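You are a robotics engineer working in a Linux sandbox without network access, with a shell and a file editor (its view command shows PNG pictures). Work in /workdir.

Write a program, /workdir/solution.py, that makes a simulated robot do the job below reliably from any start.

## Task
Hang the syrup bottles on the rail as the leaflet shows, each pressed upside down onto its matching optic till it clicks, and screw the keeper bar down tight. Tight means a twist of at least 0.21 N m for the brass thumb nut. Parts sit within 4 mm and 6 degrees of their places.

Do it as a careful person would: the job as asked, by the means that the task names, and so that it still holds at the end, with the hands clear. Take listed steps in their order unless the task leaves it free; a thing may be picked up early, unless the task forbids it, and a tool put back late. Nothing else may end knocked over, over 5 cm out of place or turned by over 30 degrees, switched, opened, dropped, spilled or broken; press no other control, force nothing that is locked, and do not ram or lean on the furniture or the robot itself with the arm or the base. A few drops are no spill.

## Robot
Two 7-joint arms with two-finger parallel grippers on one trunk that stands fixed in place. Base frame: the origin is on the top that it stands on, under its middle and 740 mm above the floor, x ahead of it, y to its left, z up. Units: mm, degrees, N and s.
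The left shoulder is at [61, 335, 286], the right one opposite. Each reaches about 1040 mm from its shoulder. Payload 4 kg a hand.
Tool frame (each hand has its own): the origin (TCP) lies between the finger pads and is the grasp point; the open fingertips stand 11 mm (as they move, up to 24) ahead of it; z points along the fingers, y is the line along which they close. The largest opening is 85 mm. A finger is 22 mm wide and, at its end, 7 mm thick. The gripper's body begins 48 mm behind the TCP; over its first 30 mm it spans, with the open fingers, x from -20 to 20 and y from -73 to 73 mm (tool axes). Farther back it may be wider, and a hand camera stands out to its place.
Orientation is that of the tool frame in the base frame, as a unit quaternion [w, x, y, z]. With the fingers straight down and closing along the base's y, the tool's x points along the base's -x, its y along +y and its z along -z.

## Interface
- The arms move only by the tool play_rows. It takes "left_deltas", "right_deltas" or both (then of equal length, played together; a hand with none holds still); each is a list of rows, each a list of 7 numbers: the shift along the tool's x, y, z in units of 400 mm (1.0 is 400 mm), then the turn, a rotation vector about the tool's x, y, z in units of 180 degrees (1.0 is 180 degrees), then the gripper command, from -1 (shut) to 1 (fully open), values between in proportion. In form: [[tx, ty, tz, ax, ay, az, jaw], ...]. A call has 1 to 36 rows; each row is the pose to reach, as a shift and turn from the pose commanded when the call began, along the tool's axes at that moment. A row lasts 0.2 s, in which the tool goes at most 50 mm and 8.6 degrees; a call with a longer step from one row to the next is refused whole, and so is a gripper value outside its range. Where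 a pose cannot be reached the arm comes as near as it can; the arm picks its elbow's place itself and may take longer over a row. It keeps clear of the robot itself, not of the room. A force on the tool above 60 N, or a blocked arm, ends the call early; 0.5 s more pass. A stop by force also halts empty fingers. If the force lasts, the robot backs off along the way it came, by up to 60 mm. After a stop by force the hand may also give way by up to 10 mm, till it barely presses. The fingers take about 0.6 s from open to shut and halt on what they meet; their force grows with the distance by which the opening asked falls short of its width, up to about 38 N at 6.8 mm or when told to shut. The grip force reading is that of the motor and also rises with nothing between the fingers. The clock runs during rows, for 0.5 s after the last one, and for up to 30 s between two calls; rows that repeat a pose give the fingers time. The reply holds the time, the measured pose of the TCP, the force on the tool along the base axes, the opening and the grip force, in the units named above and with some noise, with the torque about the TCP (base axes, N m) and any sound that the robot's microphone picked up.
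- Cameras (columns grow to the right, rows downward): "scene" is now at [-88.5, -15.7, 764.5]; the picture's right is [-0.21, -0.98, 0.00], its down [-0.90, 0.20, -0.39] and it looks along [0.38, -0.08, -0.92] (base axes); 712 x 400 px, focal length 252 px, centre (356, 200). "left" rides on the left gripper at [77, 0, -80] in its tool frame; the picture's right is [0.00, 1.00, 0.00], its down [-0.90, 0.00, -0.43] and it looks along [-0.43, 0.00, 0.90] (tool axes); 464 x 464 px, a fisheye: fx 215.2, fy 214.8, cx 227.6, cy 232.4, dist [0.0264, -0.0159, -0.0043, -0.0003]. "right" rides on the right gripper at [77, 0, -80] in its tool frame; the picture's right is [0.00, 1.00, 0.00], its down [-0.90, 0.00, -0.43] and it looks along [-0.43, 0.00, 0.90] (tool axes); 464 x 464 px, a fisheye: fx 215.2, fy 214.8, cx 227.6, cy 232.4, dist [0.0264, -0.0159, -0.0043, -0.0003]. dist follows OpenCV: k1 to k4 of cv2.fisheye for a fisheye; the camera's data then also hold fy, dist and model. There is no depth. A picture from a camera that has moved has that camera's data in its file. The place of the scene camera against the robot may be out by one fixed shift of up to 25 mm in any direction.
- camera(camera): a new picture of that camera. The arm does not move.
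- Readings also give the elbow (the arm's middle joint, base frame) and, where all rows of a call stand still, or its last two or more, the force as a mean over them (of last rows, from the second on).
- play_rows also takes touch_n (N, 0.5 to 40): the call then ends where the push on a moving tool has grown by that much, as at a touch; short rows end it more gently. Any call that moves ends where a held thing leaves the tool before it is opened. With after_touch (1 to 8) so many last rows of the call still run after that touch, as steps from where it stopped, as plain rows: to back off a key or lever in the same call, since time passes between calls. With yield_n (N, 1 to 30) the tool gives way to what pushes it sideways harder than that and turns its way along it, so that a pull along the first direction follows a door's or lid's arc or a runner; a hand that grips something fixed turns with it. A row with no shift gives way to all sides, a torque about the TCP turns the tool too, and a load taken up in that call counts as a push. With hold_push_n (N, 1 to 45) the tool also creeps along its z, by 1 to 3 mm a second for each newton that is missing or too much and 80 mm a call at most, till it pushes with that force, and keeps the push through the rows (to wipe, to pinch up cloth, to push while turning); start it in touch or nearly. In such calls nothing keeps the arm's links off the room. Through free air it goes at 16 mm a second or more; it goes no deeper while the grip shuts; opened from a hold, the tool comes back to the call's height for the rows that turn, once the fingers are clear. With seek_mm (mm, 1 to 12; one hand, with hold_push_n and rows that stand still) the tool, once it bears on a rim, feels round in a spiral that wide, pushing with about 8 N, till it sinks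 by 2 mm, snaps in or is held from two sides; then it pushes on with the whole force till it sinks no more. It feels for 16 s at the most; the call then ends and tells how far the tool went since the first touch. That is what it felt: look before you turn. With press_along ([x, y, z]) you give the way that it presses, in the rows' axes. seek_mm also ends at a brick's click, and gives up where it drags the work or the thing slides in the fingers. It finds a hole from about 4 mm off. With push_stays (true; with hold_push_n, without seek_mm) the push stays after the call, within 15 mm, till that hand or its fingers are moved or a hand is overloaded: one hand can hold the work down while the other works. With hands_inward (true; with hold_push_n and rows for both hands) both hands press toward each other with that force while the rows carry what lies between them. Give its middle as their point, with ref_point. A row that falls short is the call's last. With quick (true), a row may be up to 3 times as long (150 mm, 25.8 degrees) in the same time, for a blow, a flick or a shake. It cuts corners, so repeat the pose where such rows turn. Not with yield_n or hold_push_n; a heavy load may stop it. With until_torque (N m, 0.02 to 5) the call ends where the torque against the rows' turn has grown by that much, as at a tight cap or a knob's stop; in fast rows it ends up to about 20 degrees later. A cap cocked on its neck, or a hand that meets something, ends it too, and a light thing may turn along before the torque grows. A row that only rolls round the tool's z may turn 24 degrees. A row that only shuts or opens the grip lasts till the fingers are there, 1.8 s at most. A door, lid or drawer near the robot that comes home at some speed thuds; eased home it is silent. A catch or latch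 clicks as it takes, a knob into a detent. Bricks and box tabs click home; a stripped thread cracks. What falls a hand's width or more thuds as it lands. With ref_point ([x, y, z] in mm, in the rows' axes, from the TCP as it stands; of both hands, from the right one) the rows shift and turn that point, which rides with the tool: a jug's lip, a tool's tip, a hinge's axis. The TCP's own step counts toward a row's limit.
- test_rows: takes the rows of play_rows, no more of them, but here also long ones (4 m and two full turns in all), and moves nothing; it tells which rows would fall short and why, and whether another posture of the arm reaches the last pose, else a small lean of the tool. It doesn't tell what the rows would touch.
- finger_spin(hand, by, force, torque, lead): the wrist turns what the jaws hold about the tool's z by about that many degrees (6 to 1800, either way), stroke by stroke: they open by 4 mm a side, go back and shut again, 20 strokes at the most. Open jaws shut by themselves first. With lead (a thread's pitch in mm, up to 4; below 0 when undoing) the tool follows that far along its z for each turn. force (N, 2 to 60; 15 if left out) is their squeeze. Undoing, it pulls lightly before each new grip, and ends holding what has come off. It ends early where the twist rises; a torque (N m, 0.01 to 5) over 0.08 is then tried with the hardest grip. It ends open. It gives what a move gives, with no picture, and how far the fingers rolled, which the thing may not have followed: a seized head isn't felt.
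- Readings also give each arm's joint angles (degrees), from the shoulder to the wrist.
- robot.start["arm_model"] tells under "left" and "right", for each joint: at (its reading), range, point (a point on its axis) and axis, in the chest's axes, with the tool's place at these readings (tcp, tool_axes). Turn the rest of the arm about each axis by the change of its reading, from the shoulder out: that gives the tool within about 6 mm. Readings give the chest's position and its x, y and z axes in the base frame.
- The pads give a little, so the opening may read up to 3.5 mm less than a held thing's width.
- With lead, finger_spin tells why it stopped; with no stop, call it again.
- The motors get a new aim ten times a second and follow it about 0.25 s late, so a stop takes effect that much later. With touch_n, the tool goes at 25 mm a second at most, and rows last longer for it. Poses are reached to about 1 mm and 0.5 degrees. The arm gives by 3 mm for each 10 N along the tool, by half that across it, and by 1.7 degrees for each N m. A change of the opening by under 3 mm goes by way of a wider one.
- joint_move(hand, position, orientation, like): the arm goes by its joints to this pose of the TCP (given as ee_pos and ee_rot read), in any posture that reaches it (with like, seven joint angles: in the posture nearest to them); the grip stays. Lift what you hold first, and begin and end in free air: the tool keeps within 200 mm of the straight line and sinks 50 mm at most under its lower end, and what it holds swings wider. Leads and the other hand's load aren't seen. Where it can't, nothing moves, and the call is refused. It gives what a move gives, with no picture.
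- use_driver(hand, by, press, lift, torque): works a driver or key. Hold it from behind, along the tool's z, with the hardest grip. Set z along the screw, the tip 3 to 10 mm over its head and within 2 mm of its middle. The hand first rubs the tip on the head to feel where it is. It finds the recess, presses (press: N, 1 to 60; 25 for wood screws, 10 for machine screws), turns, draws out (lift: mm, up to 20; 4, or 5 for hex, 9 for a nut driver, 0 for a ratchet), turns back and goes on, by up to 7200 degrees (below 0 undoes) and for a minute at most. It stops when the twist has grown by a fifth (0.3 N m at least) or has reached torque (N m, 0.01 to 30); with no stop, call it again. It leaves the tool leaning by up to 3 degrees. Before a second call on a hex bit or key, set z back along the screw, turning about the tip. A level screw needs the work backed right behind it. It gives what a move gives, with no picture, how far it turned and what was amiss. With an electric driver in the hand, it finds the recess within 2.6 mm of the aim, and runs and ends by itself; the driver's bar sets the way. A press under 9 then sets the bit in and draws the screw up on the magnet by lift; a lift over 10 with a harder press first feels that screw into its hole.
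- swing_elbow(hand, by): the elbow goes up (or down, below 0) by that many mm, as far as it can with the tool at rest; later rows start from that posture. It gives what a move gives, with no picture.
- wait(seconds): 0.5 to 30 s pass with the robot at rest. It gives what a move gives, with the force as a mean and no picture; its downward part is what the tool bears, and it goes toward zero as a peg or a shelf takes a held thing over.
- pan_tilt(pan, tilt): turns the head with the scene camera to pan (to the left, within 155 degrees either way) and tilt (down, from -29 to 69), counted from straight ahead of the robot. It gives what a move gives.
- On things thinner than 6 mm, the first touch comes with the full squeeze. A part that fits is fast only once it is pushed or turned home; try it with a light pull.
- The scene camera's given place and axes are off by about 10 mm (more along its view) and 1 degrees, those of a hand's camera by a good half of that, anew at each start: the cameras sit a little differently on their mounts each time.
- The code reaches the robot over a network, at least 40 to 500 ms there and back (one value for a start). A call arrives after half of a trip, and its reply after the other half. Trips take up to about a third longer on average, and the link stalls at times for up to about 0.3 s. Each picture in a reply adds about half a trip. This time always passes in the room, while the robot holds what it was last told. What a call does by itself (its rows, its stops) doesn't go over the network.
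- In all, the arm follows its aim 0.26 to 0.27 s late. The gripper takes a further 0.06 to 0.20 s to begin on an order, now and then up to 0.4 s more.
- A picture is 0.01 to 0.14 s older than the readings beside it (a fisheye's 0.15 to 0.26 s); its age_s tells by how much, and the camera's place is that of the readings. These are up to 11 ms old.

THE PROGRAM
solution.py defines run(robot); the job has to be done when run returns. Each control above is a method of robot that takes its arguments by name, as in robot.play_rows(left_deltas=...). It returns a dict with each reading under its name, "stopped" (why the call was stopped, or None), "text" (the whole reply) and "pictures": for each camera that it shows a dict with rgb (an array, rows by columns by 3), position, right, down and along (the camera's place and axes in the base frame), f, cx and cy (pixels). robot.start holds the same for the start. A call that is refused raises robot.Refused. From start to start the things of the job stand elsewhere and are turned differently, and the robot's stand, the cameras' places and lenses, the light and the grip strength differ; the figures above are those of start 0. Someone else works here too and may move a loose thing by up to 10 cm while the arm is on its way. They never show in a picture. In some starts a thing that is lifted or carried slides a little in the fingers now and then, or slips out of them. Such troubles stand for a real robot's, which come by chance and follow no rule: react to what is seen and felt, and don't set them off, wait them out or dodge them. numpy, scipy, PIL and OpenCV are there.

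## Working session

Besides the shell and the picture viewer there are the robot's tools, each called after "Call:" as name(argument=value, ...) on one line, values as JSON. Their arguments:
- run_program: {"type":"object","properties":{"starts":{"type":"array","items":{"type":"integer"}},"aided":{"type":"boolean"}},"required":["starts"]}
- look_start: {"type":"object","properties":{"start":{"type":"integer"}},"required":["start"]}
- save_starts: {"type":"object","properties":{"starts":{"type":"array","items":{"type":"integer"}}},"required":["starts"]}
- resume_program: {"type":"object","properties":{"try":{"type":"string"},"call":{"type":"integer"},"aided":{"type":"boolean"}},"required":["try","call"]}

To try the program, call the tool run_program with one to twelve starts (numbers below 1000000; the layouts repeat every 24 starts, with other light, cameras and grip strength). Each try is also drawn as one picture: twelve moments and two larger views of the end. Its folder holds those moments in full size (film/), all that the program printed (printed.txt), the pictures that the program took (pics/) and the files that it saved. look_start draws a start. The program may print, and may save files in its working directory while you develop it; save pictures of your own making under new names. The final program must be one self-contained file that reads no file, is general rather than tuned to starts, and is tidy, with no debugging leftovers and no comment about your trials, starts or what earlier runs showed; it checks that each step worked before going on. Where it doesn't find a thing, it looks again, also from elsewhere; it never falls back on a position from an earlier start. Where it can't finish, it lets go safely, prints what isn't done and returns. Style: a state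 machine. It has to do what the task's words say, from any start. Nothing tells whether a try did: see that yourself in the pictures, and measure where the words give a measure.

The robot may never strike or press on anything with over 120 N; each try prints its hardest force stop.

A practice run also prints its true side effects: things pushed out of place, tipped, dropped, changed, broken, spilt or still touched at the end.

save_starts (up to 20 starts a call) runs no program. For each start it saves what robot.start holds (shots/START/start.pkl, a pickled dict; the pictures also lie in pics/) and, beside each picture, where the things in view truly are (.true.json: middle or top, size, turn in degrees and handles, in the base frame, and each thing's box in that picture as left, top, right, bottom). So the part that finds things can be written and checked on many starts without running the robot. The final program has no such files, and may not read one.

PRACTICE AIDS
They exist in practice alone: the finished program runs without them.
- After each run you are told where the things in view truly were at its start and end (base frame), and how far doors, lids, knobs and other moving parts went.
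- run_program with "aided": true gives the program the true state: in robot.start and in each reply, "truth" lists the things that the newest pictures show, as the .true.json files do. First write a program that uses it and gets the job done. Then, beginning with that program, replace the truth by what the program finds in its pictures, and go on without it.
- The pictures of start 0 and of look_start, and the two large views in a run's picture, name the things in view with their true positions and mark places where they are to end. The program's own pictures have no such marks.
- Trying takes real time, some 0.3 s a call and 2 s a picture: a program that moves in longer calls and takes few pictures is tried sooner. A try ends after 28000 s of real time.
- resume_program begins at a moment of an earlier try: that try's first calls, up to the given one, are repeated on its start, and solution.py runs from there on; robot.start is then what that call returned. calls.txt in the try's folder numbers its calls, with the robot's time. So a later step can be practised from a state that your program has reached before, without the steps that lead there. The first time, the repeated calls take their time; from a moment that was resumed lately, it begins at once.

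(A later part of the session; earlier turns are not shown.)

View /workdir/runs/023_start75/film.png

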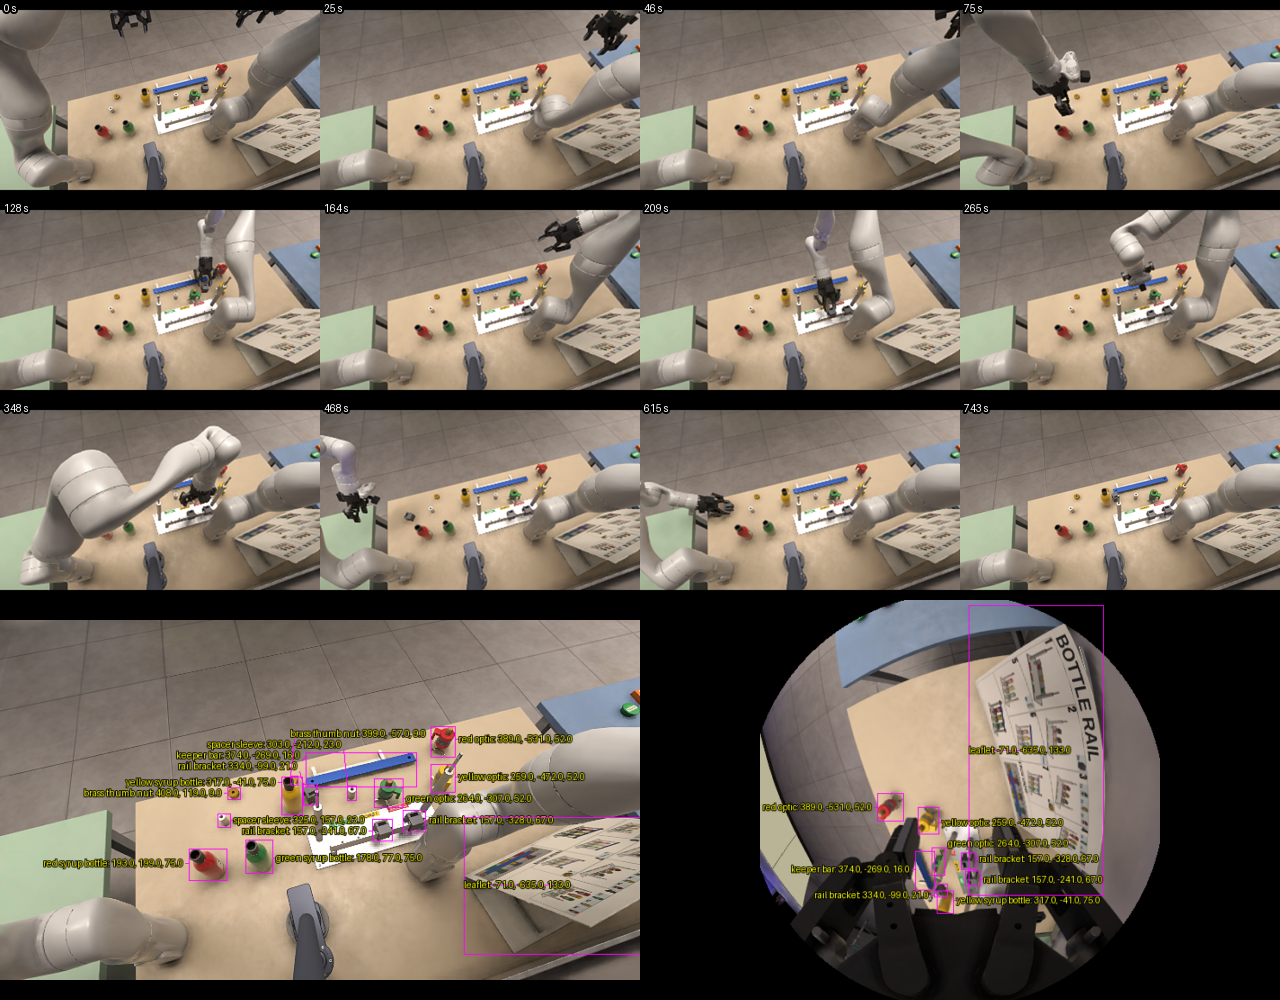

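```bash
cd /workdir && cat src/l_planner.py src/g_grasp.py src/k_scene.py
```

```text
PARKED = {"left": np.array([0.0, -12, 90, 88, 0, 90, 0]), "right": np.array([0.0, -12, 90, 88, 0, 90, 0])}
GOOD, NO_WAY = 8.0, -99.0


class Leg:
    """One carry: a hand takes the part by a grip and brings it to goal, a slot's seat or a place on the table."""

    def __init__(self, part, hand, grasp, grip, goal, slot=None):
        self.part, self.hand, self.grasp, self.grip, self.goal, self.slot = part, hand, grasp, grip, goal, slot
        self.rough = bool(part.hand) or is_fallen(part)

    def adopt(self, gape):
        """Go on with the grip as it is, now that the part has slid in the fingers."""
        seats = self.grasp.seats and abs(gape - self.grasp.width) < 3.5 and self.part.kind != "nut"
        self.grip = inverse(self.part.at)
        self.grasp = Grasp(gape, 20, [(self.grip, 0)], seats)

    @property
    def up(self):
        """The way along which the part comes off its goal."""
        return self.goal[:3, 2] * np.sign(self.goal[2, 2]) if self.slot else EZ

    @property
    def rise(self):
        return OVERLAP[self.part.kind] + HOVER if self.slot else LIFT


class Planner:
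    """Chooses hands, grips and postures, for a scene in which the idle arm is parked."""

    def __init__(self, scene, arms):
        self.scene, self.arms, self.failures = scene, arms, []

    def space(self, hand, opening, part=None):
        other = HANDS[hand == HANDS[0]]
        idle = self.arms[other].balls(PARKED[other], FULL_OPENING)
        return Space(self.arms[hand], self.scene.around(part), idle, self.scene.wall, opening)

    def strokes(self, hand, part, opening, tools, rise, placing):
        """Rate the strokes that take the part up, or put it down, at these tool poses."""
        space = self.space(hand, opening, part)
        raised, back = shifted(tools, rise * EZ), tools @ pose(-BACK * EZ)
        stations = [tools, *((raised, back) if placing else (back, raised)), tools @ pose(-BACK / 2 * EZ)]
        return rate_strokes(space, stations)

    def merits(self, hand, part, grasp, places, rise=LIFT, grips=slice(None)):
        """The merit of each grip (columns) with the part at each place (rows)."""
        tools = places[:, None] @ grasp.grips[grips]
        _, first, same = np.unique(tools.reshape(-1, 16).round(3) + 0.0, axis=0, return_index=True, return_inverse=True)
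        index, merit, _ = self.strokes(hand, part, grasp.opening, tools.reshape(-1, 4, 4)[first], rise, False)
        best = np.full(len(first), NO_WAY)
        np.maximum.at(best, index, merit)
        merits = best[same].reshape(tools.shape[:2])
        for failed in (tool for name, tool in self.failures if name == hand):
            alike = np.einsum("...ij,ij", tools[..., :3, :3], failed[:3, :3]) > 2.85
            merits -= 10 * (alike & (norm(tools[..., :3, 3] - failed[:3, 3]) < 25))
        return merits

    def rate(self, part, grasps):
        return {(hand, grasp): self.merits(hand, part, grasp, part.at[None])[0] for hand in HANDS for grasp in grasps}

    def picks(self, part):
        picks = self.rate(part, GRASPS[part.kind])
        if part.kind in CRAMPED and max(merits.max() for merits in picks.values()) < GOOD:
            picks.update(self.rate(part, [CRAMPED[part.kind]]))
        return picks

    def goals(self, slot):
        return np.array([self.scene.seat(slot) @ upright(0, 0, 0, yaw) for yaw in SYMMETRIES.get(slot.kind, [0])])

    def places(self, slot, part=None):
        part = part or Thing(slot.kind, SHAPES[slot.kind], np.eye(4))
        return {(hand, grasp): self.merits(hand, part, grasp, self.goals(slot), OVERLAP[slot.kind] + HOVER)
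                for hand in HANDS for grasp in GRASPS[slot.kind] if grasp.seats}

    def direct(self, part, slot, picks, places):
        """The best single carry to the slot, with its merit."""
        best = (NO_WAY / 2, None)
        for (hand, grasp), merits in places.items():
            both = np.minimum(merits, picks[hand, grasp]) - grasp.costs
            i, j = np.unravel_index(both.argmax(), both.shape)
            if both[i, j] > best[0]:
                best = (both[i, j], Leg(part, hand, grasp, grasp.grips[j], self.goals(slot)[i], slot))
        return best

    def spots(self, part, near, count=14):
        """Roomy places on the table, spread out, the nearest to a point and to the stand first."""
        points = GROUND[::5, ::5].reshape(-1, 3)
        points = points[(inset(self.scene.stand, points) > 90) & (points[:, 0] > 120)]
        for _, failed in self.failures:
            points = points[norm((points - failed[:3, 3])[:, :2]) > 50]
        room = np.minimum(clearance(self.scene.around(part), points + 10 * EZ), 110)
        worth = room - (norm(points - near) + norm(points - self.scene.stand.middle)) / 20
        chosen = []
        for point in points[room > 55][np.argsort(-worth[room > 55])]:
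            if len(chosen) < count and all(norm(point - other) > 70 for other in chosen):
                chosen.append(point)
        return chosen

    def stops(self, part, spot, lies):
        """The poses in which a part has room at this spot, lying in one of these ways."""
        poses = np.array([upright(*spot, yaw) @ lie for lie in lies for yaw in range(0, 360, 30)])
        balls = np.array(LOAD_BALLS[part.kind], float)
        centres = apply(poses, balls[:, :3])
        roomy = clearance(self.scene.around(part), centres) - balls[:, 3] > 25
        return poses[(roomy & (inset(self.scene.stand, centres) > 60)).all(1)]

    def put_aside(self, leg, near):
        """A carry that puts the held part down on the table, upright if it can be; None if there is none."""
        part = leg.part
        on_side = [part.shape.resting(turn(EY, 90) @ turn(EZ, roll)) for roll in range(0, 360, 90)]
        over_fingers = [part.shape.resting(turn(EY, way) @ leg.grip[:3, :3].T) for way in (180, 150, -150)]
        for lies in ([np.eye(4)], on_side, over_fingers):
            stops = np.vstack([np.zeros((0, 4, 4))] + [self.stops(part, spot, lies) for spot in self.spots(part, near)])
            index, merit, _ = self.strokes(leg.hand, part, leg.grasp.opening, stops @ leg.grip, LIFT, placing=True)
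            if len(index):
                best = index[(np.minimum(merit, 22) - norm(stops[index, :3, 3] - near) / 100).argmax()]
                return Leg(part, leg.hand, leg.grasp, leg.grip, stops[best])
        return None

    def in_place(self, part, grasps, slot=None):
        """The best way to take hold of a part that is not to be lifted; None if there is none."""
        (hand, grasp), merits = max(self.rate(part, grasps).items(), key=lambda pick: (pick[1] - pick[0][1].costs).max())
        if merits.max() <= NO_WAY:
            return None
        goal = pose(self.scene.seat(slot, hung=True)[:3, 3], part.at[:3, :3]) if slot else part.at
        return Leg(part, hand, grasp, grasp.grips[(merits - grasp.costs).argmax()], goal, slot)

    def by_table(self, part, picks, places, lies=(np.eye(4),)):
        """The best carry to a place on the table, with its merit; given places, a second carry must reach one of them."""
        def shortlist(merits, grasp):
            worth = merits - grasp.costs
            return np.argsort(-worth)[:min(10, int((merits > NO_WAY).sum()))]

        places = {way: merits.max(0) for way, merits in places.items()}
        best = (NO_WAY / 2, None)
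        for spot in self.spots(part, part.middle):
            stops = self.stops(part, spot, lies)
            onward = np.full(len(stops), NO_WAY if places else 30.0)
            for (hand, grasp), merits in places.items():
                some = shortlist(merits, grasp)
                if len(some) and len(stops):
                    worth = np.minimum(self.merits(hand, part, grasp, stops, grips=some), merits[some]) - grasp.costs[some]
                    onward = np.maximum(onward, worth.max(1))
            stops, onward = stops[onward > best[0]], onward[onward > best[0]]
            for (hand, grasp), merits in picks.items():
                some = shortlist(merits, grasp)
                if len(some) and len(stops):
                    worth = np.minimum(self.merits(hand, part, grasp, stops, grips=some), merits[some]) - grasp.costs[some]
                    worth = np.minimum(worth, onward[:, None]) + 0.1 * np.maximum(worth, onward[:, None])
                    i, j = np.unravel_index(worth.argmax(), worth.shape)
                    if worth[i, j] > best[0]:
                        best = (worth[i, j], Leg(part, hand, grasp, grasp.grips[some[j]], stops[i]))
            if best[0] > GOOD + 8:
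                break
        return best

    def toward_upright(self, part):
        """The carry that stands a fallen part up, or else brings it to where that can be done; None if there is none."""
        grasp, lies = righting(part)
        _, leg = self.by_table(part, self.rate(part, [grasp]), {}, lies)
        if leg:
            return leg
        stops = np.vstack([self.stops(part, spot, lies) for spot in self.spots(part, part.middle)[:4]])
        places = {(hand, grasp): self.merits(hand, part, grasp, stops) for hand in HANDS}
        return self.by_table(part, self.rate(part, list(moving(part))), places, [part.shape.resting(part.at[:3, :3])])[1]

    def next_leg(self, slots, parts):
        """The next carry toward one of these slots, the hardest slot first; None if there is none."""
        for part in parts:
            slot = self.scene.slot_under(part)
            if slot:
                return self.in_place(part, [grasp for grasp in GRASPS[part.kind] if grasp.seats], slot)
            if is_tipped(part):
                return self.in_place(part, [astride(part)])
        for leg in filter(None, map(self.toward_upright, filter(is_fallen, parts))):
            return leg
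        parts = [part for part in parts if not is_fallen(part)]
        picks = {part: self.picks(part) for part in parts}
        places = {slot: self.places(slot, next((p for p in parts if slot.colour and p.colour == slot.colour), None))
                  for slot in slots}
        ease = {slot: max((m - way[1].costs).max() for way, m in places[slot].items()) for slot in slots}
        for slot in sorted((slot for slot in slots if ease[slot] > NO_WAY / 2), key=ease.get):
            fitting = [part for part in parts if part.colour == slot.colour]
            best = max([(NO_WAY / 2, None)] + [self.direct(part, slot, picks[part], places[slot]) for part in fitting],
                       key=lambda option: option[0])
            if best[0] < min(GOOD, ease[slot] - 6) and fitting:
                part = max(fitting, key=lambda p: max((m - way[1].costs).max() for way, m in picks[p].items()))
                detour = self.by_table(part, picks[part], places[slot])
                best = detour if detour[0] > best[0] + 8 else best
            if best[1]:
                return best[1]
        return None
def grip(centre, heading, lean, ahead):
    """A tool pose in a part's frame.

    The camera's side faces heading; lean tips the wrist toward that side (below zero) or away from it;
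    the point centre lies so far ahead of the TCP.
    """
    r = turn(EZ, heading) @ turn(EY, -lean) @ np.diag([1.0, -1, -1])
    return pose(np.array(centre, float) - ahead * r[:, 2], r)


class Grasp:
    """One way to hold a part: its width between the fingers, and tool poses that hold it so, each with a cost."""

    def __init__(self, width, spare, grips, seats=True):
        self.width, self.opening, self.seats = width, width + spare, seats
        self.grips, self.costs = (np.array(column, float) for column in zip(*grips))


def sine(degrees):
    return float(np.sin(np.radians(degrees)))


def steps(half, step):
    return range(-half, half + 1, step)


GRASPS = {
    "bracket": [
        Grasp(36.3, 18, [(grip((0, 0, 30), h, lean, 10), abs(lean) / 6) for h in (90, -90) for lean in steps(60, 10)]),
        Grasp(33.6, 18, [(grip((11 * sine(90 - lean), 0, 15 + 10 * abs(sine(lean))), h, sign * lean, fingertip(33.6)),
                          4 + abs(lean) / 6 + sign) for h, sign in ((180, 1), (0, -1)) for lean in steps(70, 10)])],
    "optic": [
        Grasp(41.4, 18, [(grip((0, 0, 58), h + turned, lean, 5), abs(lean) / 8 + abs(turned) / 6 + extra)
                         for h, extra in ((180, 0), (0, 2)) for turned in steps(45, 15) for lean in steps(60, 15)])],
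    "bottle": [
        Grasp(48.8, 24, [(grip((0, 0, z), 180 + turned, lean, 3), (90 - lean) / 5 + abs(turned) / 8 + (z - 66) / 6)
                         for z in (66, 84) for turned in steps(50, 10) for lean in (88, 82, 76)]),
        Grasp(26.2, 22, [(grip((0, 0, 139), h, lean, 10), abs(lean) / 5)
                         for h in range(0, 360, 30) for lean in steps(60, 20)], seats=False)],
    "sleeve": [
        Grasp(21.4, 22, [(grip((0, 0, 32), h, lean, 10), abs(lean) / 5)
                         for h in range(0, 360, 30) for lean in steps(45, 15)])],
    "nut": [
        Grasp(31.5, 20, [(grip((0, 0, 3), h, 0, fingertip(31.5)), 0) for h in range(0, 360, 15)]),
        Grasp(31.5, 20, [(grip((0, 0, 3 + 11 * abs(sine(lean))), h, lean, fingertip(31.5)), abs(lean) / 5)
                         for h in range(0, 360, 30) for lean in (-35, -20, 20, 35)], seats=False)],
    "bar": [
        Grasp(30.0, 22, [(grip((0, y, 1 + 11 * abs(sine(lean))), h, lean, fingertip(30)), 6 * (y == 0) + abs(lean) / 2)
                         for h in (90, -90) for y in (0, 44 * sine(h)) for lean in (-15, 0, 15)])],
}
# A finer choice of grips, for a small part that stands in a corner.
CRAMPED = {kind: Grasp(width, 16, [(grip((0, 0, low + 11 * abs(sine(lean))), h, lean, fingertip(width)) @ pose(aside * EX),
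                                    abs(lean) / 5 + abs(aside) / 2) for h in range(0, 360, 15) for lean in steps(60, 10)
                                   for aside in (-4, 0, 4)], seats=False)
           for kind, width, low in (("nut", 31.5, 3), ("sleeve", 21.4, 22))}
# For a fallen part: the heights along its axis at which it is held, and the leans toward its top, to stand it up.
RIGHTING = {"bracket": ((21,), range(30, 61, 5)), "optic": ((94,), range(10, 81, 10)), "bottle": ((66, 84, 48), (2, 8, 14)),
            "sleeve": ((27, 20), range(30, 61, 5)), "nut": ((16,), range(30, 61, 5))}
# The turns about its upright axis that leave a part as it was, and how far it sinks onto its seat.
SYMMETRIES = {"sleeve": range(0, 360, 30), "nut": range(0, 360, 15), "bar": (0, 180)}
OVERLAP = {"bracket": SLOT_TOP, "optic": HOOK_UNDERSIDE - TONGUE_END, "bottle": CORK_TOP - COLLAR_TOP,
           "sleeve": STUD_TOP - POST_TOP, "bar": STUD_TOP - POST_TOP - SLEEVE_HEIGHT,
           "nut": STUD_TOP - POST_TOP - SLEEVE_HEIGHT - BAR_THICKNESS}
BACK, LIFT, HOVER = 60.0, 45.0, 22.0


def is_fallen(part):
    return part.kind != "bar" and part.at[2, 2] < 0.9


def is_tipped(part):
    return part.kind == "bar" and abs(part.at[2, 0]) > 0.24


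def levelled(bar):
    """A bar's pose with its roll taken out."""
    along, across = bar.at[:3, 1], unit(np.cross(bar.at[:3, 1], EZ))
    return pose(bar.middle, np.column_stack([across, along, np.cross(across, along)])) @ pose(-bar.shape.middle)


def astride(bar):
    """The open hand astride the middle of a bar that leans on its rest."""
    frame = inverse(bar.at) @ levelled(bar)
    return Grasp(30.0, 22, [(frame @ grip((0, 0, 1 + 11 * abs(sine(lean))), h, lean, fingertip(30)), abs(lean) / 2)
                            for h in (90, -90) for lean in steps(30, 15)], seats=False)


def is_overturned(part):
    return part.at[2, 2] < -0.7


def pinches(part):
    """Where the fingers can close on a fallen part: a level line, the width, and the height along its axis."""
    x, y, z = part.at[:3, :3].T
    across = y if is_overturned(part) else unit(np.cross(EZ, z))
    faces = [(line * np.copysign(1, line @ across), width, 21) for line, width in ((x, 36.3), (y, 33.6), (z, BRACKET_TOP))]
    options = {"bracket": sorted(faces, key=lambda face: -face[0] @ across),
               "optic": [(across, 17.0, 94), (across, 41.4, 31), (across, 41.4, 58)],
               "bottle": [(across, 48.8, height) for height in (66, 30, 90)] + [(across, 26.2, 136)],
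               "sleeve": [(across, 21.4, 22), (z, SLEEVE_HEIGHT, 22)],
               "nut": [(across, 31.2, 10), (z, NUT_HEIGHT, 9)]}[part.kind]
    return [option for option in options if abs(option[0][2]) < 0.7]


def from_above(part, line, width, height, lean, depth=16.0):
    """Two grips on a fallen part that close along a level line, with the fingertips at most depth past its axis."""
    ahead = unit(np.cross(line, EZ))
    frame = pose(apply(part.at, height * EZ), np.column_stack([ahead, line, np.cross(ahead, line)]))
    depth = min(depth, (frame[2, 3] - part.shape.lowest(part.at) - 1.5 - 11 * abs(sine(lean))) / sine(90 - lean))
    return [inverse(part.at) @ frame @ grip((0, 0, 0), h, sign * lean, fingertip(width) - depth)
            for h, sign in ((0, -1), (180, 1))]


def righting(part):
    """Grips on a fallen part for a quarter turn about the fingers' line, and the ways it then stands or lies."""
    (across, width, _), (heights, leans) = pinches(part)[0], RIGHTING[part.kind]
    rolls, lies, grips = [0], [np.eye(4)], []
    if is_overturned(part):
        rolls, heights = range(0, 360, 30 if part.kind == "nut" else 180), [2 * part.shape.middle[2] - heights[0]]
        lies = [part.shape.resting(LYING @ turn(EZ, roll)) for roll in rolls]
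    for line, height, lean in itertools.product(turn(EZ, rolls) @ across, heights, leans):
        under = 15.6 if is_overturned(part) else height - COLLAR_TOP * (part.kind == "optic")
        depth = min((under - 1.5 - 11 * sine(90 - lean)) / sine(lean), 16)
        cost = abs(lean - np.mean(leans)) / 5 + abs(height - heights[0]) / 6
        grips += [(tool, cost) for tool in from_above(part, line, width, height, lean, depth)]
    return Grasp(width, 20, grips, seats=False), lies


def moving(part):
    """Ways to hold a fallen part, so as to lay it down elsewhere."""
    for line, width, height in pinches(part):
        balls = tool_balls(width + 12)
        grips = [(tool, abs(lean) / 6 + (16 - depth) / 2) for lean in steps(50, 10) for depth in (16, 8, 3)
                 for tool in from_above(part, line, width, height, lean, depth)
                 if (part.shape.distance(apply(tool, balls[:, :3])) > balls[:, 3] - 2.5).all()]
        if grips:
            yield Grasp(width, 12, grips, seats=False)


def seat(kind, y, hung=False):
    """Where a part is put, in the stand's frame, or where it hangs once it is let go."""
    bracket_z = RAIL_TOP - SLOT_TOP
    optic_z = bracket_z + BRACKET_TOP - HOOK_UNDERSIDE
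    bar_z = POST_TOP + SLEEVE_HEIGHT
    sagging = pose(SAG_CENTRE, turn(EY, SAG)) @ pose(np.negative(SAG_CENTRE))
    return {"bracket": upright(RAIL_X - SLOT_X, y, bracket_z),
            "optic": (sagging if hung else np.eye(4)) @ upright(OPTIC_X, y, optic_z),
            "bottle": sagging @ pose((OPTIC_X, y, optic_z + COLLAR_TOP + BOTTLE_HEIGHT), turn(EX, 180)),
            "sleeve": upright(POST_X, y, POST_TOP),
            "bar": upright(POST_X, 0, bar_z),
            "nut": upright(POST_X, y, bar_z + BAR_THICKNESS)}[kind]
class Slot:
    """A place on the stand, and the part that sits there."""

    def __init__(self, kind, y, colour=None):
        self.kind, self.y, self.colour, self.part = kind, y, colour, None

    def __str__(self):
        side = "left" if self.y > 0 else "right" if self.y < 0 else "middle"
        return self.kind if self.kind == "bar" else f"{self.colour or side} {self.kind}"


class Scene:
    """What is known of the table: the stand and its slots, the other fixed things, and the parts."""

    def __init__(self):
        self.stand, self.slots = None, []
        self.fixtures, self.parts = robot_body(), []

    def set_stand(self, stand, order):
        """Take in the stand, with its slots in the leaflet's order."""
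        self.stand = stand
        self.fixtures.append(stand)
        self.slots = ([Slot("bracket", y) for y in order.values()]
                      + [Slot(kind, y, colour) for kind in ("optic", "bottle") for colour, y in order.items()]
                      + [Slot("sleeve", -POST_Y), Slot("sleeve", POST_Y), Slot("bar", 0.0)]
                      + [Slot("nut", -POST_Y), Slot("nut", POST_Y)])

    @property
    def things(self):
        return self.fixtures + self.parts

    @property
    def loose(self):
        return without(self.parts, *[slot.part for slot in self.slots])

    @property
    def wall(self):
        return self.stand.at[0, 3] + TABLE_BACK if self.stand else -200.0

    @property
    def next_slots(self):
        """The empty slots of the first step that is not done."""
        empty = [slot for slot in self.slots if slot.part is None]
        return [slot for slot in empty if slot.kind == empty[0].kind]

    def around(self, part=None):
        """The things that no hand holds, but for this part."""
        return [thing for thing in without(self.things, part) if not thing.hand]

    def seat(self, slot, hung=False):
        return self.stand.at @ seat(slot.kind, slot.y, hung)

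    def slots_for(self, part):
        return [slot for slot in self.next_slots if (slot.kind, slot.colour) == (part.kind, part.colour)]

    def slot_under(self, part):
        """The empty slot on whose seat a loose part stands, if any."""
        for slot in self.slots_for(part):
            off = (part.at - self.seat(slot, hung=True))[:3, 3]
            if norm(off[:2]) < 8 and -5 < off[2] < OVERLAP[part.kind] + 5:
                return slot
        return None

    def support(self, slot):
        """The thing that bears the slot's part."""
        below = {"optic": "bracket", "bottle": "optic"}.get(slot.kind)
        return next((other.part for other in self.slots if (other.kind, other.y) == (below, slot.y)), self.stand)

    @property
    def free_ground(self):
        """The cells of the ground grid on which a part can stand and be seen."""
        free = inset(self.stand, GROUND) > 0
        for leaflet in (t for t in self.fixtures if t.kind == "leaflet"):
            x, y, _ = np.moveaxis(apply(inverse(upright(*leaflet.at[:2, 3], 0, yaw_of(leaflet.at))), GROUND), -1, 0)
            free &= (x > 0) | (np.abs(y) > 215 - 0.4 * x)
        return free
```

```bash
cd /workdir && n=$(grep -n "did not run down" runs/023_start76/log.txt | head -1 | cut -d: -f1); sed -n "$((n-32)),$((n+75))p" runs/023_start76/log.txt | cut -c1-330 | sed 's/  */ /g'
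```

```text
grasp #593 t=1169 cpu=191 wall=26:33
carry #595 t=1171 cpu=191 wall=26:37
align #598 t=1178 cpu=191 wall=26:47
 #600 pic left
 follow_held nut 0.74 change [-0.1 0. 0.1 -0. -0.1 0. ]
 sight: move [ -0.3 1.9 -35.2] seat off [0. 0. 0.] in hand [ 2.3 0. -0. -0. 0.1 0. ] home [ 150.4 -243.1 288.1]
 #601 play_rows {'touch_n': 10} pos [ 150.9 -243.9 310.1] F [ 0.3 0.3 -0.6] w 31.5 | None | 
insert #601 t=1181 cpu=192 wall=26:53
 #603 pic left
 follow_held nut 0.73 change [-0. 0. 0.1 -0. -0. 0. ]
 sight: move [ -0.2 0.8 -22. ] seat off [0. 0. 0.] in hand [ 2.3 0. 0.1 -0. 0. 0. ] home [ 150.5 -243. 288.3]
 #604 play_rows {'touch_n': 10} pos [ 149.8 -242.6 306.7] F [ 0.3 0. -1.1] w 31.5 | None | 
 #605 play_rows {'touch_n': 10} pos [ 150.9 -243. 305.8] F [-0.2 -0.3 -0.5] w 31.5 | None | 
 #606 play_rows {'touch_n': 10} pos [ 151.1 -243. 305.3] F [-0.3 -0.3 -1.1] w 31.5 | None | 
 #607 play_rows {'touch_n': 10} pos [ 149.8 -242.9 303.3] F [ 0.4 0.3 -0.9] w 31.5 | None | 
 #608 play_rows {'touch_n': 10} pos [ 150.8 -243.1 302.5] F [-0.3 -0.5 -1.3] w 31.5 | None | 
 #609 play_rows {'touch_n': 10} pos [ 150. -242.6 303.2] F [ 0.9 -0.6 -1.4] w 31.5 | None | 
 #610 play_rows {'touch_n': 10} pos [ 150.2 -242.9 303.3] F [ 0.3 0.3 -0.7] w 31.5 | None | 
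 home_in 7 [-0.3 0.1 -0. ] [ 0.3 -0.4 -0. ]
 #611 play_rows {'touch_n': 4} pos [ 150.2 -242.7 295.7] F [-0.7 -0.2 -0.1] w 31.5 | stopped in row 6 (left hand): TOUCH | 
press #611 t=1191 cpu=192 wall=27:10
 #612 play_rows {'hold_push_n': 8} pos [ 150.2 -242.6 295.7] F [-2.2 1.9 7.5] w 31.5 | None | 
 proud -0.1 off [-0.3 0.4] tool [-0.4 0.3 -7.4]
screw #612 t=1194 cpu=192 wall=27:14
 #613 spin 1800.0 [ 150.3 -245.1 293.5] w 48.3 0.0 {'stopped': None, 'time': 1258.1, 'fingers rolled': 880.0, 'strokes': 6}
 #614 spin 1800.0 [ 150.5 -244.9 291.7] w 46.1 0.0 {'stopped': None, 'time': 1317.9, 'fingers rolled': 730.0, 'strokes': 5}
 #615 spin 1198.0 [ 150.4 -244.2 290.9] w 46.1 0.0 {'stopped': 'the twist at the wrist rose to the torque asked for', 'time': 1385.5, 'fingers rolled': 599.0, 'strokes': 6}
 #616 spin -1800.0 [ 150.2 -245. 293. ] w 47.0 0.1 {'stopped': None, 'time': 1447.8, 'fingers rolled': -720.0, 'strokes': 5}
 #617 spin -1800.0 [ 150.3 -245.7 296.4] w 45.9 0.0 {'stopped': None, 'time': 1517.9, 'fingers rolled': -710.0, 'strokes': 5}
 #618 spin -1800.0 [ 150.3 -245.3 298.9] w 45.9 0.0 {'stopped': None, 'time': 1588.5, 'fingers rolled': -720.0, 'strokes': 5}
 #619 spin -1090.0 [ 149.8 -245.2 299.3] w 45.9 0.1 {'stopped': 'the twist at the wrist rose to the torque asked for', 'time': 1635.6, 'fingers rolled': -263.0, 'strokes': 4}
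 #620 play_rows {'touch_n': 10} pos [ 148.7 -245.3 322.9] F [0. 0.2 0.9] w 45.9 | None | 
PRINT Trouble: the nut did not run down tight.
recover #620 t=1637 cpu=192 wall=37:44
PRINT The nut has left the fingers.
 #622 play_rows {'touch_n': 8} pos [ 150.7 -245. 383.4] F [-0.3 -0.7 -0.7] w 51.8 | None | 
search #622 t=1641 cpu=192 wall=37:48
 #626 pic left
 find nut 0.46 [181. -77.9 23.9] z [-8.6 5.1 -0.1]
 #629 pic left
 find nut 0.45 [62.4 93.4 9. ] z [ 0. 0. 10.]
 #643 pic right
 find nut 0.46 [182. -76. 24.6] z [-9.8 2.1 -0.5]
 refused joint_move joint_move was refused: it found no way there; nothing moved [-71.2 32.2 130.9 58.7 49.2 86.3 122.2] from [-114.8 6.9 151. 44.5 62.5 89.5 129.7]
 #659 pic right
 find nut 0.45 [ 178.1 -102.3 23.5] z [-9.9 -1. 0.2]
 #662 pic right
 find nut 0.46 [ 177.8 -100.7 23.1] z [-10. -0.7 0.3]
 #665 pic right
 find nut 0.45 [ 176.8 -129.3 16.9] z [ 0. 0.2 10. ]
 #669 pic right
 find nut 0.36 [-147.4 -58.8 9. ] z [ 0. 0. 10.]
 #680 pic left
 find nut 0.33 [ 130.4 -294.4 9. ] z [ 0. 0. 10.]
 #688 pic right
 find nut 0.32 [ 41.9 -80.4 9. ] z [ 0. 0. 10.]
 #696 pic left
 find nut 0.30 [ 41.7 -99.8 9. ] z [ 0. 0. 10.]
 #700 pic left
 find nut 0.45 [178. -69.8 23.9] z [-9.5 3.1 -0.1]
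 #706 pic right
 find nut 0.31 [405.6 221.1 9. ] z [ 0. 0. 10.]
 #710 pic right
 find nut 0.32 [195.7 431. 9. ] z [ 0. 0. 10.]
 #718 pic left
 find nut 0.33 [406.1 252.1 9. ] z [ 0. 0. 10.]
 #724 pic left
 find nut 0.32 [-175.9 418.2 9. ] z [ 0. 0. 10.]
 #728 pic left
 find nut 0.32 [-175.9 418.2 9. ] z [ 0. 0. 10.]
 #732 pic left
 find nut 0.46 [ 179.5 -105.7 23.4] z [-9.8 -2.1 -0.2]
 #735 pic left
 find nut 0.35 [-206.9 545. 9. ] z [ 0. 0. 10.]
 #740 pic left
 find nut 0.37 [-221.7 546.1 9. ] z [ 0. 0. 10.]
 #743 pic left
search #743 t=2005 cpu=325 wall=45:41
choose #743 t=2005 cpu=325 wall=45:41
approach #743 t=2005 cpu=359 wall=46:14 nut right right nut z [ -0. 0. -10.]
 #751 pic right
 follow_part nut 0.68 change [ 0.1 -0.1 0. 0. 0. -0. ]
reach #751 t=2051 cpu=360 wall=46:57
 #753 play_rows {'touch_n': 5} pos [261.5 204.9 23.8] F [ 0.2 -0.5 -0.1] w 52.0 | None | 
grasp #753 t=2056 cpu=360 wall=47:01
carry #755 t=2058 cpu=360 wall=47:05
align #758 t=2065 cpu=360 wall=47:19
 #760 pic right
 follow_held nut 0.68 change [-0.6 0. -0.3 -0. -0. -0. ]
 sight: move [ 0.5 1.2 -36.7] seat off [0. 0. 0.] in hand [-1.6 0. -1.5 -0. -0.4 -0. ] home [ 150.3 -243.2 286.1]
 #761 play_rows {'touch_n': 10} pos [ 150. -243.2 311.7] F [-1.4 -0.2 0. ] w 31.7 | stopped in row 2 (right hand): TOUCH | 
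PRINT Trouble: the right hand was stopped: stopped in row 2 (right hand): the force on the tool changed by as much as was asked; the commanded pose now lies on the row's line, as far along as the tool got.
recover #761 t=2068 cpu=361 wall=47:25
retry #761 t=2068 cpu=361 wall=47:25
 #763 pic right
 follow_held nut 0.68 change [-0.3 0. 0. -0. 0.1 -0. ]
carry #763 t=2070 cpu=361 wall=47:29
align #764 t=2072 cpu=361 wall=47:32
 #766 pic right
 follow_held nut 0.69 change [-0.2 0. 0.2 -0. 0. -0. ]
 sight: move [ 0.9 1.1 -36.6] seat off [0. 0. 0.] in hand [-2.1 0. -1.3 -0. -0.3 -0. ] home [ 150.2 -242.8 286.6]
 #767 play_rows {'touch_n': 10} pos [ 150.6 -242.9 311.7] F [-0.4 -0.1 4.3] w 31.7 | None | 
insert #767 t=2074 cpu=362 wall=47:38
 #769 pic right
 follow_held nut 0.68 change [-0.3 0. 0.1 -0. 0.1 -0. ]
 sight: move [ -0.1 0.5 -25.1] seat off [0. 0. 0.] in hand [-2.4 0. -1.2 -0. -0.2 -0. ] home [ 150.6 -242.3 286.6]
 #770 play_rows {'touch_n': 10} pos [ 150.6 -242.8 311.1] F [ 0.3 -1.1 -1. ] w 31.7 | stopped in row 2 (right hand): TOUCH | 
PRINT Trouble: the right hand was stopped: stopped in row 2 (right hand): the force on the tool changed by as much as was asked; the commanded pose now lies on the row's line, as far along as the tool got.
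```

```bash
cd /workdir && for r in runs/023_* runs/021_start62 runs/020_start5[368]; do echo == $r; grep -B3 -h " spin " $r/log.txt | grep -E "spin|proud" | sed -E "s/'stopped': //; s/'time': [0-9.]+, //; s/the twist at the wrist rose to the torque asked for/TORQUE/; s/  */ /g" | cut -c1-140; done
```

```text
== runs/023_start72
 proud 0.2 off [0.2 0.6] tool [-0.5 -0.4 -7.7]
 #677 spin 1800.0 [ 151. -245.1 294.1] w 47.8 0.1 {None, 'fingers rolled': 830.0, 'strokes': 6}
 #678 spin 1800.0 [ 150.6 -244.9 292.6] w 47.8 0.0 {None, 'fingers rolled': 700.0, 'strokes': 5}
 #679 spin 1278.0 [ 150.2 -244.5 290.5] w 47.2 0.1 {None, 'fingers rolled': 691.0, 'strokes': 6}
 #680 spin 587.0 [ 150.3 -244.9 288.1] w 46.8 0.0 {'TORQUE', 'fingers rolled': 461.0, 'strokes': 6}
 proud -0.7 off [ 0.5 -0.2] tool [ 0.2 -0.5 -6.8]
 #715 spin 1800.0 [150.3 65.4 290.8] w 45.7 0.1 {None, 'fingers rolled': 850.0, 'strokes': 6}
 #716 spin 1800.0 [149.8 65.5 287.9] w 45.7 0.0 {None, 'fingers rolled': 720.0, 'strokes': 5}
 #717 spin 1238.0 [150.5 64.5 285.7] w 46.0 0.0 {'TORQUE', 'fingers rolled': 625.0, 'strokes': 6}
== runs/023_start73
 proud -0.3 off [0.1 0. ] tool [-0.1 -0.1 -7.2]
 #632 spin 1800.0 [ 200.4 -394.9 292.5] w 46.6 0.1 {None, 'fingers rolled': 930.0, 'strokes': 6}
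 #633 spin 1800.0 [ 200.1 -395. 289.7] w 45.9 0.1 {None, 'fingers rolled': 720.0, 'strokes': 5}
 #634 spin 1158.0 [ 199.6 -394. 288.4] w 45.9 0.0 {'TORQUE', 'fingers rolled': 501.0, 'strokes': 5}
 proud 0.1 off [-0. 0.7] tool [-0.7 0. -7.6]
 #671 spin 1800.0 [200.6 -85.5 293.7] w 46.5 0.1 {None, 'fingers rolled': 910.0, 'strokes': 6}
 #672 spin 1800.0 [199.8 -84.7 291. ] w 46.3 0.1 {None, 'fingers rolled': 720.0, 'strokes': 5}
 #673 spin 1178.0 [200.7 -85. 288.8] w 46.3 0.1 {'TORQUE', 'fingers rolled': 552.0, 'strokes': 6}
== runs/023_start74
== runs/023_start75
== runs/023_start76
 proud -0.1 off [-0.3 0.4] tool [-0.4 0.3 -7.4]
 #613 spin 1800.0 [ 150.3 -245.1 293.5] w 48.3 0.0 {None, 'fingers rolled': 880.0, 'strokes': 6}
 #614 spin 1800.0 [ 150.5 -244.9 291.7] w 46.1 0.0 {None, 'fingers rolled': 730.0, 'strokes': 5}
 #615 spin 1198.0 [ 150.4 -244.2 290.9] w 46.1 0.0 {'TORQUE', 'fingers rolled': 599.0, 'strokes': 6}
 #616 spin -1800.0 [ 150.2 -245. 293. ] w 47.0 0.1 {None, 'fingers rolled': -720.0, 'strokes': 5}
 #617 spin -1800.0 [ 150.3 -245.7 296.4] w 45.9 0.0 {None, 'fingers rolled': -710.0, 'strokes': 5}
 #618 spin -1800.0 [ 150.3 -245.3 298.9] w 45.9 0.0 {None, 'fingers rolled': -720.0, 'strokes': 5}
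 #619 spin -1090.0 [ 149.8 -245.2 299.3] w 45.9 0.1 {'TORQUE', 'fingers rolled': -263.0, 'strokes': 4}
== runs/023_start77
 proud 0.1 off [0.2 0.1] tool [-0.1 -0.2 -7.6]
 #565 spin 1800.0 [ 200.6 -395.1 293.2] w 47.8 0.0 {None, 'fingers rolled': 930.0, 'strokes': 6}
 #566 spin 1800.0 [ 200.6 -394.5 291. ] w 48.4 0.1 {None, 'fingers rolled': 720.0, 'strokes': 5}
 #567 spin 1158.0 [ 200.8 -394.6 289.7] w 46.8 0.0 {'TORQUE', 'fingers rolled': 541.0, 'strokes': 6}
 proud -0.2 off [-0.2 1.9] tool [-1.9 0.2 -7.3]
 #601 spin 1800.0 [200.6 -85.7 291.7] w 47.6 0.0 {None, 'fingers rolled': 910.0, 'strokes': 6}
 #602 spin 1800.0 [200.5 -85.1 289.5] w 46.1 0.0 {None, 'fingers rolled': 720.0, 'strokes': 5}
 #603 spin 1178.0 [200.6 -85.1 288.3] w 46.1 0.0 {'TORQUE', 'fingers rolled': 552.0, 'strokes': 6}
== runs/023_start81
 proud -0.7 off [-0.3 -0.3] tool [ 0.3 0.3 -6.8]
 #714 spin 1800.0 [ 200.4 -395.2 291.2] w 47.9 0.1 {None, 'fingers rolled': 930.0, 'strokes': 6}
 #715 spin 1800.0 [ 200.5 -395. 288.2] w 47.9 0.1 {None, 'fingers rolled': 720.0, 'strokes': 5}
 #716 spin 1158.0 [ 200.5 -394.8 285.4] w 47.4 0.0 {'TORQUE', 'fingers rolled': 540.0, 'strokes': 6}
 proud -0.3 off [0.1 0.1] tool [-0.1 -0.1 -7.2]
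 #763 spin 1800.0 [200.5 -84.4 293.2] w 47.0 0.0 {None, 'fingers rolled': 738.0, 'strokes': 5}
 #764 spin 1800.0 [200.7 -84.4 290.9] w 45.9 0.0 {None, 'fingers rolled': 710.0, 'strokes': 5}
 #765 spin 1360.0 [200.3 -85.6 287.9] w 45.9 0.0 {None, 'fingers rolled': 720.0, 'strokes': 5}
 #766 spin 640.0 [200.4 -85.7 288.3] w 45.9 0.1 {'TORQUE', 'fingers rolled': 1.0, 'strokes': 2}
== runs/023_start94
 proud -0.6 off [ 0.5 -0.5] tool [-0.5 0.5 -6.9]
 #601 spin 1800.0 [ 200. -195.2 291.8] w 46.8 0.2 {None, 'fingers rolled': 980.0, 'strokes': 6}
 #602 spin 1800.0 [ 201. -195. 290.5] w 45.7 0.0 {None, 'fingers rolled': 720.0, 'strokes': 5}
 #603 spin 1108.0 [ 200.4 -195.6 289.1] w 46.1 0.0 {'TORQUE', 'fingers rolled': 492.0, 'strokes': 5}
 proud -0.9 off [0.2 1.6] tool [-1.6 -0.2 -6.6]
 #635 spin 1800.0 [200.3 114.8 293.4] w 48.0 0.0 {None, 'fingers rolled': 750.0, 'strokes': 5}
 #636 spin 1800.0 [200. 114.8 291. ] w 48.0 0.1 {None, 'fingers rolled': 720.0, 'strokes': 5}
 #637 spin 1338.0 [200.3 115.1 288.6] w 47.6 0.1 {'TORQUE', 'fingers rolled': 681.0, 'strokes': 6}
== runs/021_start62
 proud 7.6 off [-0.2 -1.4] tool [-1.4 -0.2 -7.6]
 #605 spin 1800.0 [ 200.4 -395.5 294.6] w 48.1 0.0 {None, 'fingers rolled': 1030.0, 'strokes': 6}
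 #606 spin 1778.0 [ 199.9 -395.5 291.4] w 48.1 0.1 {None, 'fingers rolled': 800.0, 'strokes': 5}
 #607 spin 978.0 [ 200.1 -395. 290.2] w 47.6 0.1 {'TORQUE', 'fingers rolled': 320.0, 'strokes': 4}
 proud 7.3 off [-1.1 -2.1] tool [-2.1 -1.1 -7.3]
 #656 spin 1800.0 [200.4 -85.3 293.5] w 48.0 0.0 {None, 'fingers rolled': 900.0, 'strokes': 6}
 #657 spin 1800.0 [200.6 -85. 291.1] w 47.5 0.0 {None, 'fingers rolled': 720.0, 'strokes': 5}
 #658 spin 1188.0 [200.6 -84.7 287.9] w 48.1 0.1 {'TORQUE', 'fingers rolled': 552.0, 'strokes': 6}
== runs/020_start53
== runs/020_start56
== runs/020_start58
```

```bash
cd /workdir && ./lg 023_start72 150 330 190 | grep -B14 -A3 "did not go home" | head -90; echo; ./lg 023_start81 100 400 190 | grep -B12 -A3 "did not go home" | head -40
```

```text
 #156 pic right
 sight: move [-0.5 -1.1 -46.7] seat off [0.4 -0.5 -0.2] in hand [-0.7 -0. -0.5 0. 0.2 -0.] home [153. -177.2 81.3]
 #159 pic right
 sight: move [-0.7 -0.1 -32.4] seat off [0. -0.3 0.1] in hand [-0.7 -0. -0.5 0. 0.2 -0.] home [152.5 -176.9 81.7]
 #166 {touch_n: 4} pos [152.6 -176.3 102.8] F [-0.7 0. -1.3] w 41.6 | 4 : TOUCH |
 #167 {push: 12, seek_mm: 4} pos [154.6 -177.8 99.2] F [-0.5 -0.3 0.1] w 41.6 | 10 : SANK | went [1.2, -1.5, -2.5]
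 proud 17.5 off [2.1 -0.9] tool [11.4 -1.8 -13.4]
 #168 {push: 12} pos [154.8 -177.9 98.7] F [1.6 0.1 12.6] w 41.6 
 proud 17.0 off [2.3 -1.] tool [10.9 -2. -13.1]
 #169 {push: 12} pos [154.8 -177.9 98.7] F [0.9 0.8 12.] w 41.6 
 proud 17.0 off [2.3 -1.] tool [10.9 -2. -13.1]
 #170 {push: 12} pos [154.8 -178. 98.7] F [-0.1 0.6 9.4] w 41.6 
 proud 17.0 off [2.3 -1.1] tool [11. -2.1 -13.1]
 #171 {touch_n: 25} pos [154.4 -177.7 123.6] F [-0.4 0.2 -1.6] w 41.6 
PRINT Trouble: the red optic did not go home.
retry #171 t=360
 #173 pic right
carry #173 t=361
 #176 pic right
 sight: move [-0.1 -1.6 -46.3] seat off [0. -1.4 -0.1] in hand [-0.4 -0. -0.6 0. 0.1 -0.] home [153.2 -177.6 81.4]
 #179 pic right
 sight: move [0.1 0.8 -32.6] seat off [0.2 -1. 0.3] in hand [-0.5 -0. -0.6 0. -0.1 -0.] home [152.9 -177.4 81.8]
 #184 {touch_n: 4} pos [153.4 -176.8 102.2] F [0.6 -0.1 -0.3] w 41.6 | 4 : TOUCH |
 #185 {push: 12, seek_mm: 4} pos [154.1 -177. 98.9] F [0.5 -0.8 -0.2] w 41.6 | 10 : SANK | went [0.7, 0.2, -2.8]
 proud 17.1 off [1.2 0.4] tool [11.3 -0.3 -12.9]
 #186 {push: 12} pos [155. -177.1 98.1] F [1.7 -0.2 11.6] w 41.6 
 proud 16.3 off [2.1 0.3] tool [10.2 -0.8 -12.9]
 #187 {push: 12} pos [155. -177.1 98.1] F [2. 0.2 12.7] w 41.6 
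 proud 16.3 off [2.1 0.3] tool [10.2 -0.8 -12.9]
 #188 {push: 12} pos [155. -177. 98.] F [1. -0.1 12.4] w 41.6 
 proud 16.2 off [2.1 0.4] tool [10.1 -0.7 -12.9]
 #189 {touch_n: 25} pos [154.7 -176.4 124.3] F [1.3 -0.7 -2.] w 41.6 
PRINT Trouble: the red optic did not go home.
retry #189 t=400
 #191 pic right
carry #191 t=401
 #194 pic right
 sight: move [-0.5 -1. -46.5] seat off [0.1 -1. -0.1] in hand [-0.4 0. -0.8 0. -0.6 -0.] home [152.5 -177.3 81.]
 #197 pic right
 sight: move [-0.7 -0.2 -32.7] seat off [0. -0.8 0.1] in hand [-0.4 0. -0.9 0. -0.8 -0.] home [152.5 -177.1 81.3]
 #202 {touch_n: 4} pos [152.8 -176.2 102.] F [2. -1. -0.7] w 41.6 | 4 : TOUCH |
 #203 {push: 12, seek_mm: 4} pos [155.1 -176.6 98.9] F [4.2 0.1 6.1] w 41.2  went [2.0, 0.0, -2.7]
 proud 17.6 off [2.6 0.5] tool [10.9 -0.8 -14.1]
 #204 {push: 12} pos [155.1 -176.6 98.6] F [4.3 0.2 11.6] w 41.2 
 proud 17.3 off [2.6 0.5] tool [10.7 -0.8 -13.8]
 #205 {push: 12} pos [155.1 -176.6 98.6] F [4. -0.3 11.] w 41.2 
 proud 17.3 off [2.6 0.5] tool [10.7 -0.8 -13.8]
 #206 {push: 12} pos [155.1 -177. 98.5] F [3.7 0.1 10.8] w 41.2 
 proud 17.2 off [2.6 0.1] tool [10.8 -1.2 -13.6]
 #207 {touch_n: 25} pos [153.2 -176.5 122.7] F [1.2 -0.2 -0.8] w 41.2 
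PRINT Trouble: the red optic did not go home.
retry #207 t=444
 #209 pic right
carry #209 t=445

 #224 pic right
 sight: move [-0.7 -0.5 -33.4] seat off [-0.4 0.1 0.] in hand [-0.5 0. -0.9 0. 0.6 0.] home [201.5 -152.4 82.8]
 #232 {touch_n: 4} pos [202.2 -152.1 104.5] F [0. 0.6 0.9] w 41.5 | 3 : TOUCH |
 #233 {push: 12, seek_mm: 4} pos [203. -152.5 103.1] F [-1.6 -0.4 3.] w 41.5 | 10 : SANK | went [0.6, -0.6, -0.9]
 proud 20.3 off [1.5 -0.1] tool [8.8 0.7 -18.4]
 #234 {push: 12} pos [203.2 -152.3 102.4] F [-1.9 -0.5 10.4] w 41.5 
 proud 19.6 off [1.7 0.1] tool [8.3 0.9 -17.8]
 #235 {push: 12} pos [203.2 -152.3 102.4] F [-0.6 0. 11.4] w 41.5 
 proud 19.6 off [1.7 0.1] tool [8.3 0.9 -17.8]
 #236 {push: 12} pos [203.3 -152.3 102.4] F [-0.9 0.7 11.] w 41.5 
 proud 19.6 off [1.8 0.1] tool [8.3 1. -17.8]
 #237 {touch_n: 25} pos [203. -151.4 124.4] F [0.5 0. -0.6] w 41.5 
PRINT Trouble: the green optic did not go home.
retry #237 t=540
 #239 pic right
carry #239 t=541
--
 #245 pic right
 sight: move [-0.6 0.4 -33.] seat off [-0.2 -0.3 0.1] in hand [-0.3 0. -1. 0. 0.8 0.] home [201.5 -152.5 82.6]
 #253 {touch_n: 4} pos [201.4 -152.4 104.8] F [0.1 0.2 0.2] w 41.5 | 3 : TOUCH |
 #254 {push: 12, seek_mm: 4} pos [203.4 -151.7 102.5] F [-1.3 -0.4 1.9] w 41.5 | 10 : SANK | went [1.4, 0.6, -1.7]
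 proud 19.9 off [1.9 0.8] tool [8.6 1.6 -18.]
 #255 {push: 12} pos [203.6 -151.7 102.] F [-2.2 0.6 9.9] w 41.5 
 proud 19.4 off [2.1 0.8] tool [8.2 1.7 -17.6]
 #256 {push: 12} pos [203.6 -151.7 102.] F [-0.3 0.9 11.4] w 41.5 
 proud 19.4 off [2.1 0.8] tool [8.2 1.7 -17.6]
 #257 {push: 12} pos [203.5 -151.5 101.9] F [-0.7 0.3 9.6] w 41.5 
 proud 19.3 off [2. 1.] tool [8.4 1.9 -17.4]
 #258 {touch_n: 25} pos [203.1 -151.3 125.2] F [-0.2 0. -0.4] w 41.5 
PRINT Trouble: the green optic did not go home.
retry #258 t=590
 #260 pic right
carry #260 t=591
--
 #266 pic right
 sight: move [-0.4 0.6 -32.7] seat off [-1.1 0. 0.1] in hand [-0.3 0. -1. 0. 1. 0.] home [200.6 -152.3 82.3]
 #272 {touch_n: 4} pos [201.1 -152.1 105.] F [1.1 0.2 1.1] w 41.5 | 3 : TOUCH |
 #273 {push: 12, seek_mm: 4} pos [203.4 -153.5 102.1] F [-0.4 0.7 1.] w 41.5 | 10 : SANK | went [2.5, -1.6, -2.5]
 proud 19.8 off [2.8 -1.2] tool [7. 0.3 -18.7]
 #274 {push: 12} pos [203.6 -153.4 101.6] F [0.4 0.7 10.4] w 41.5 
```

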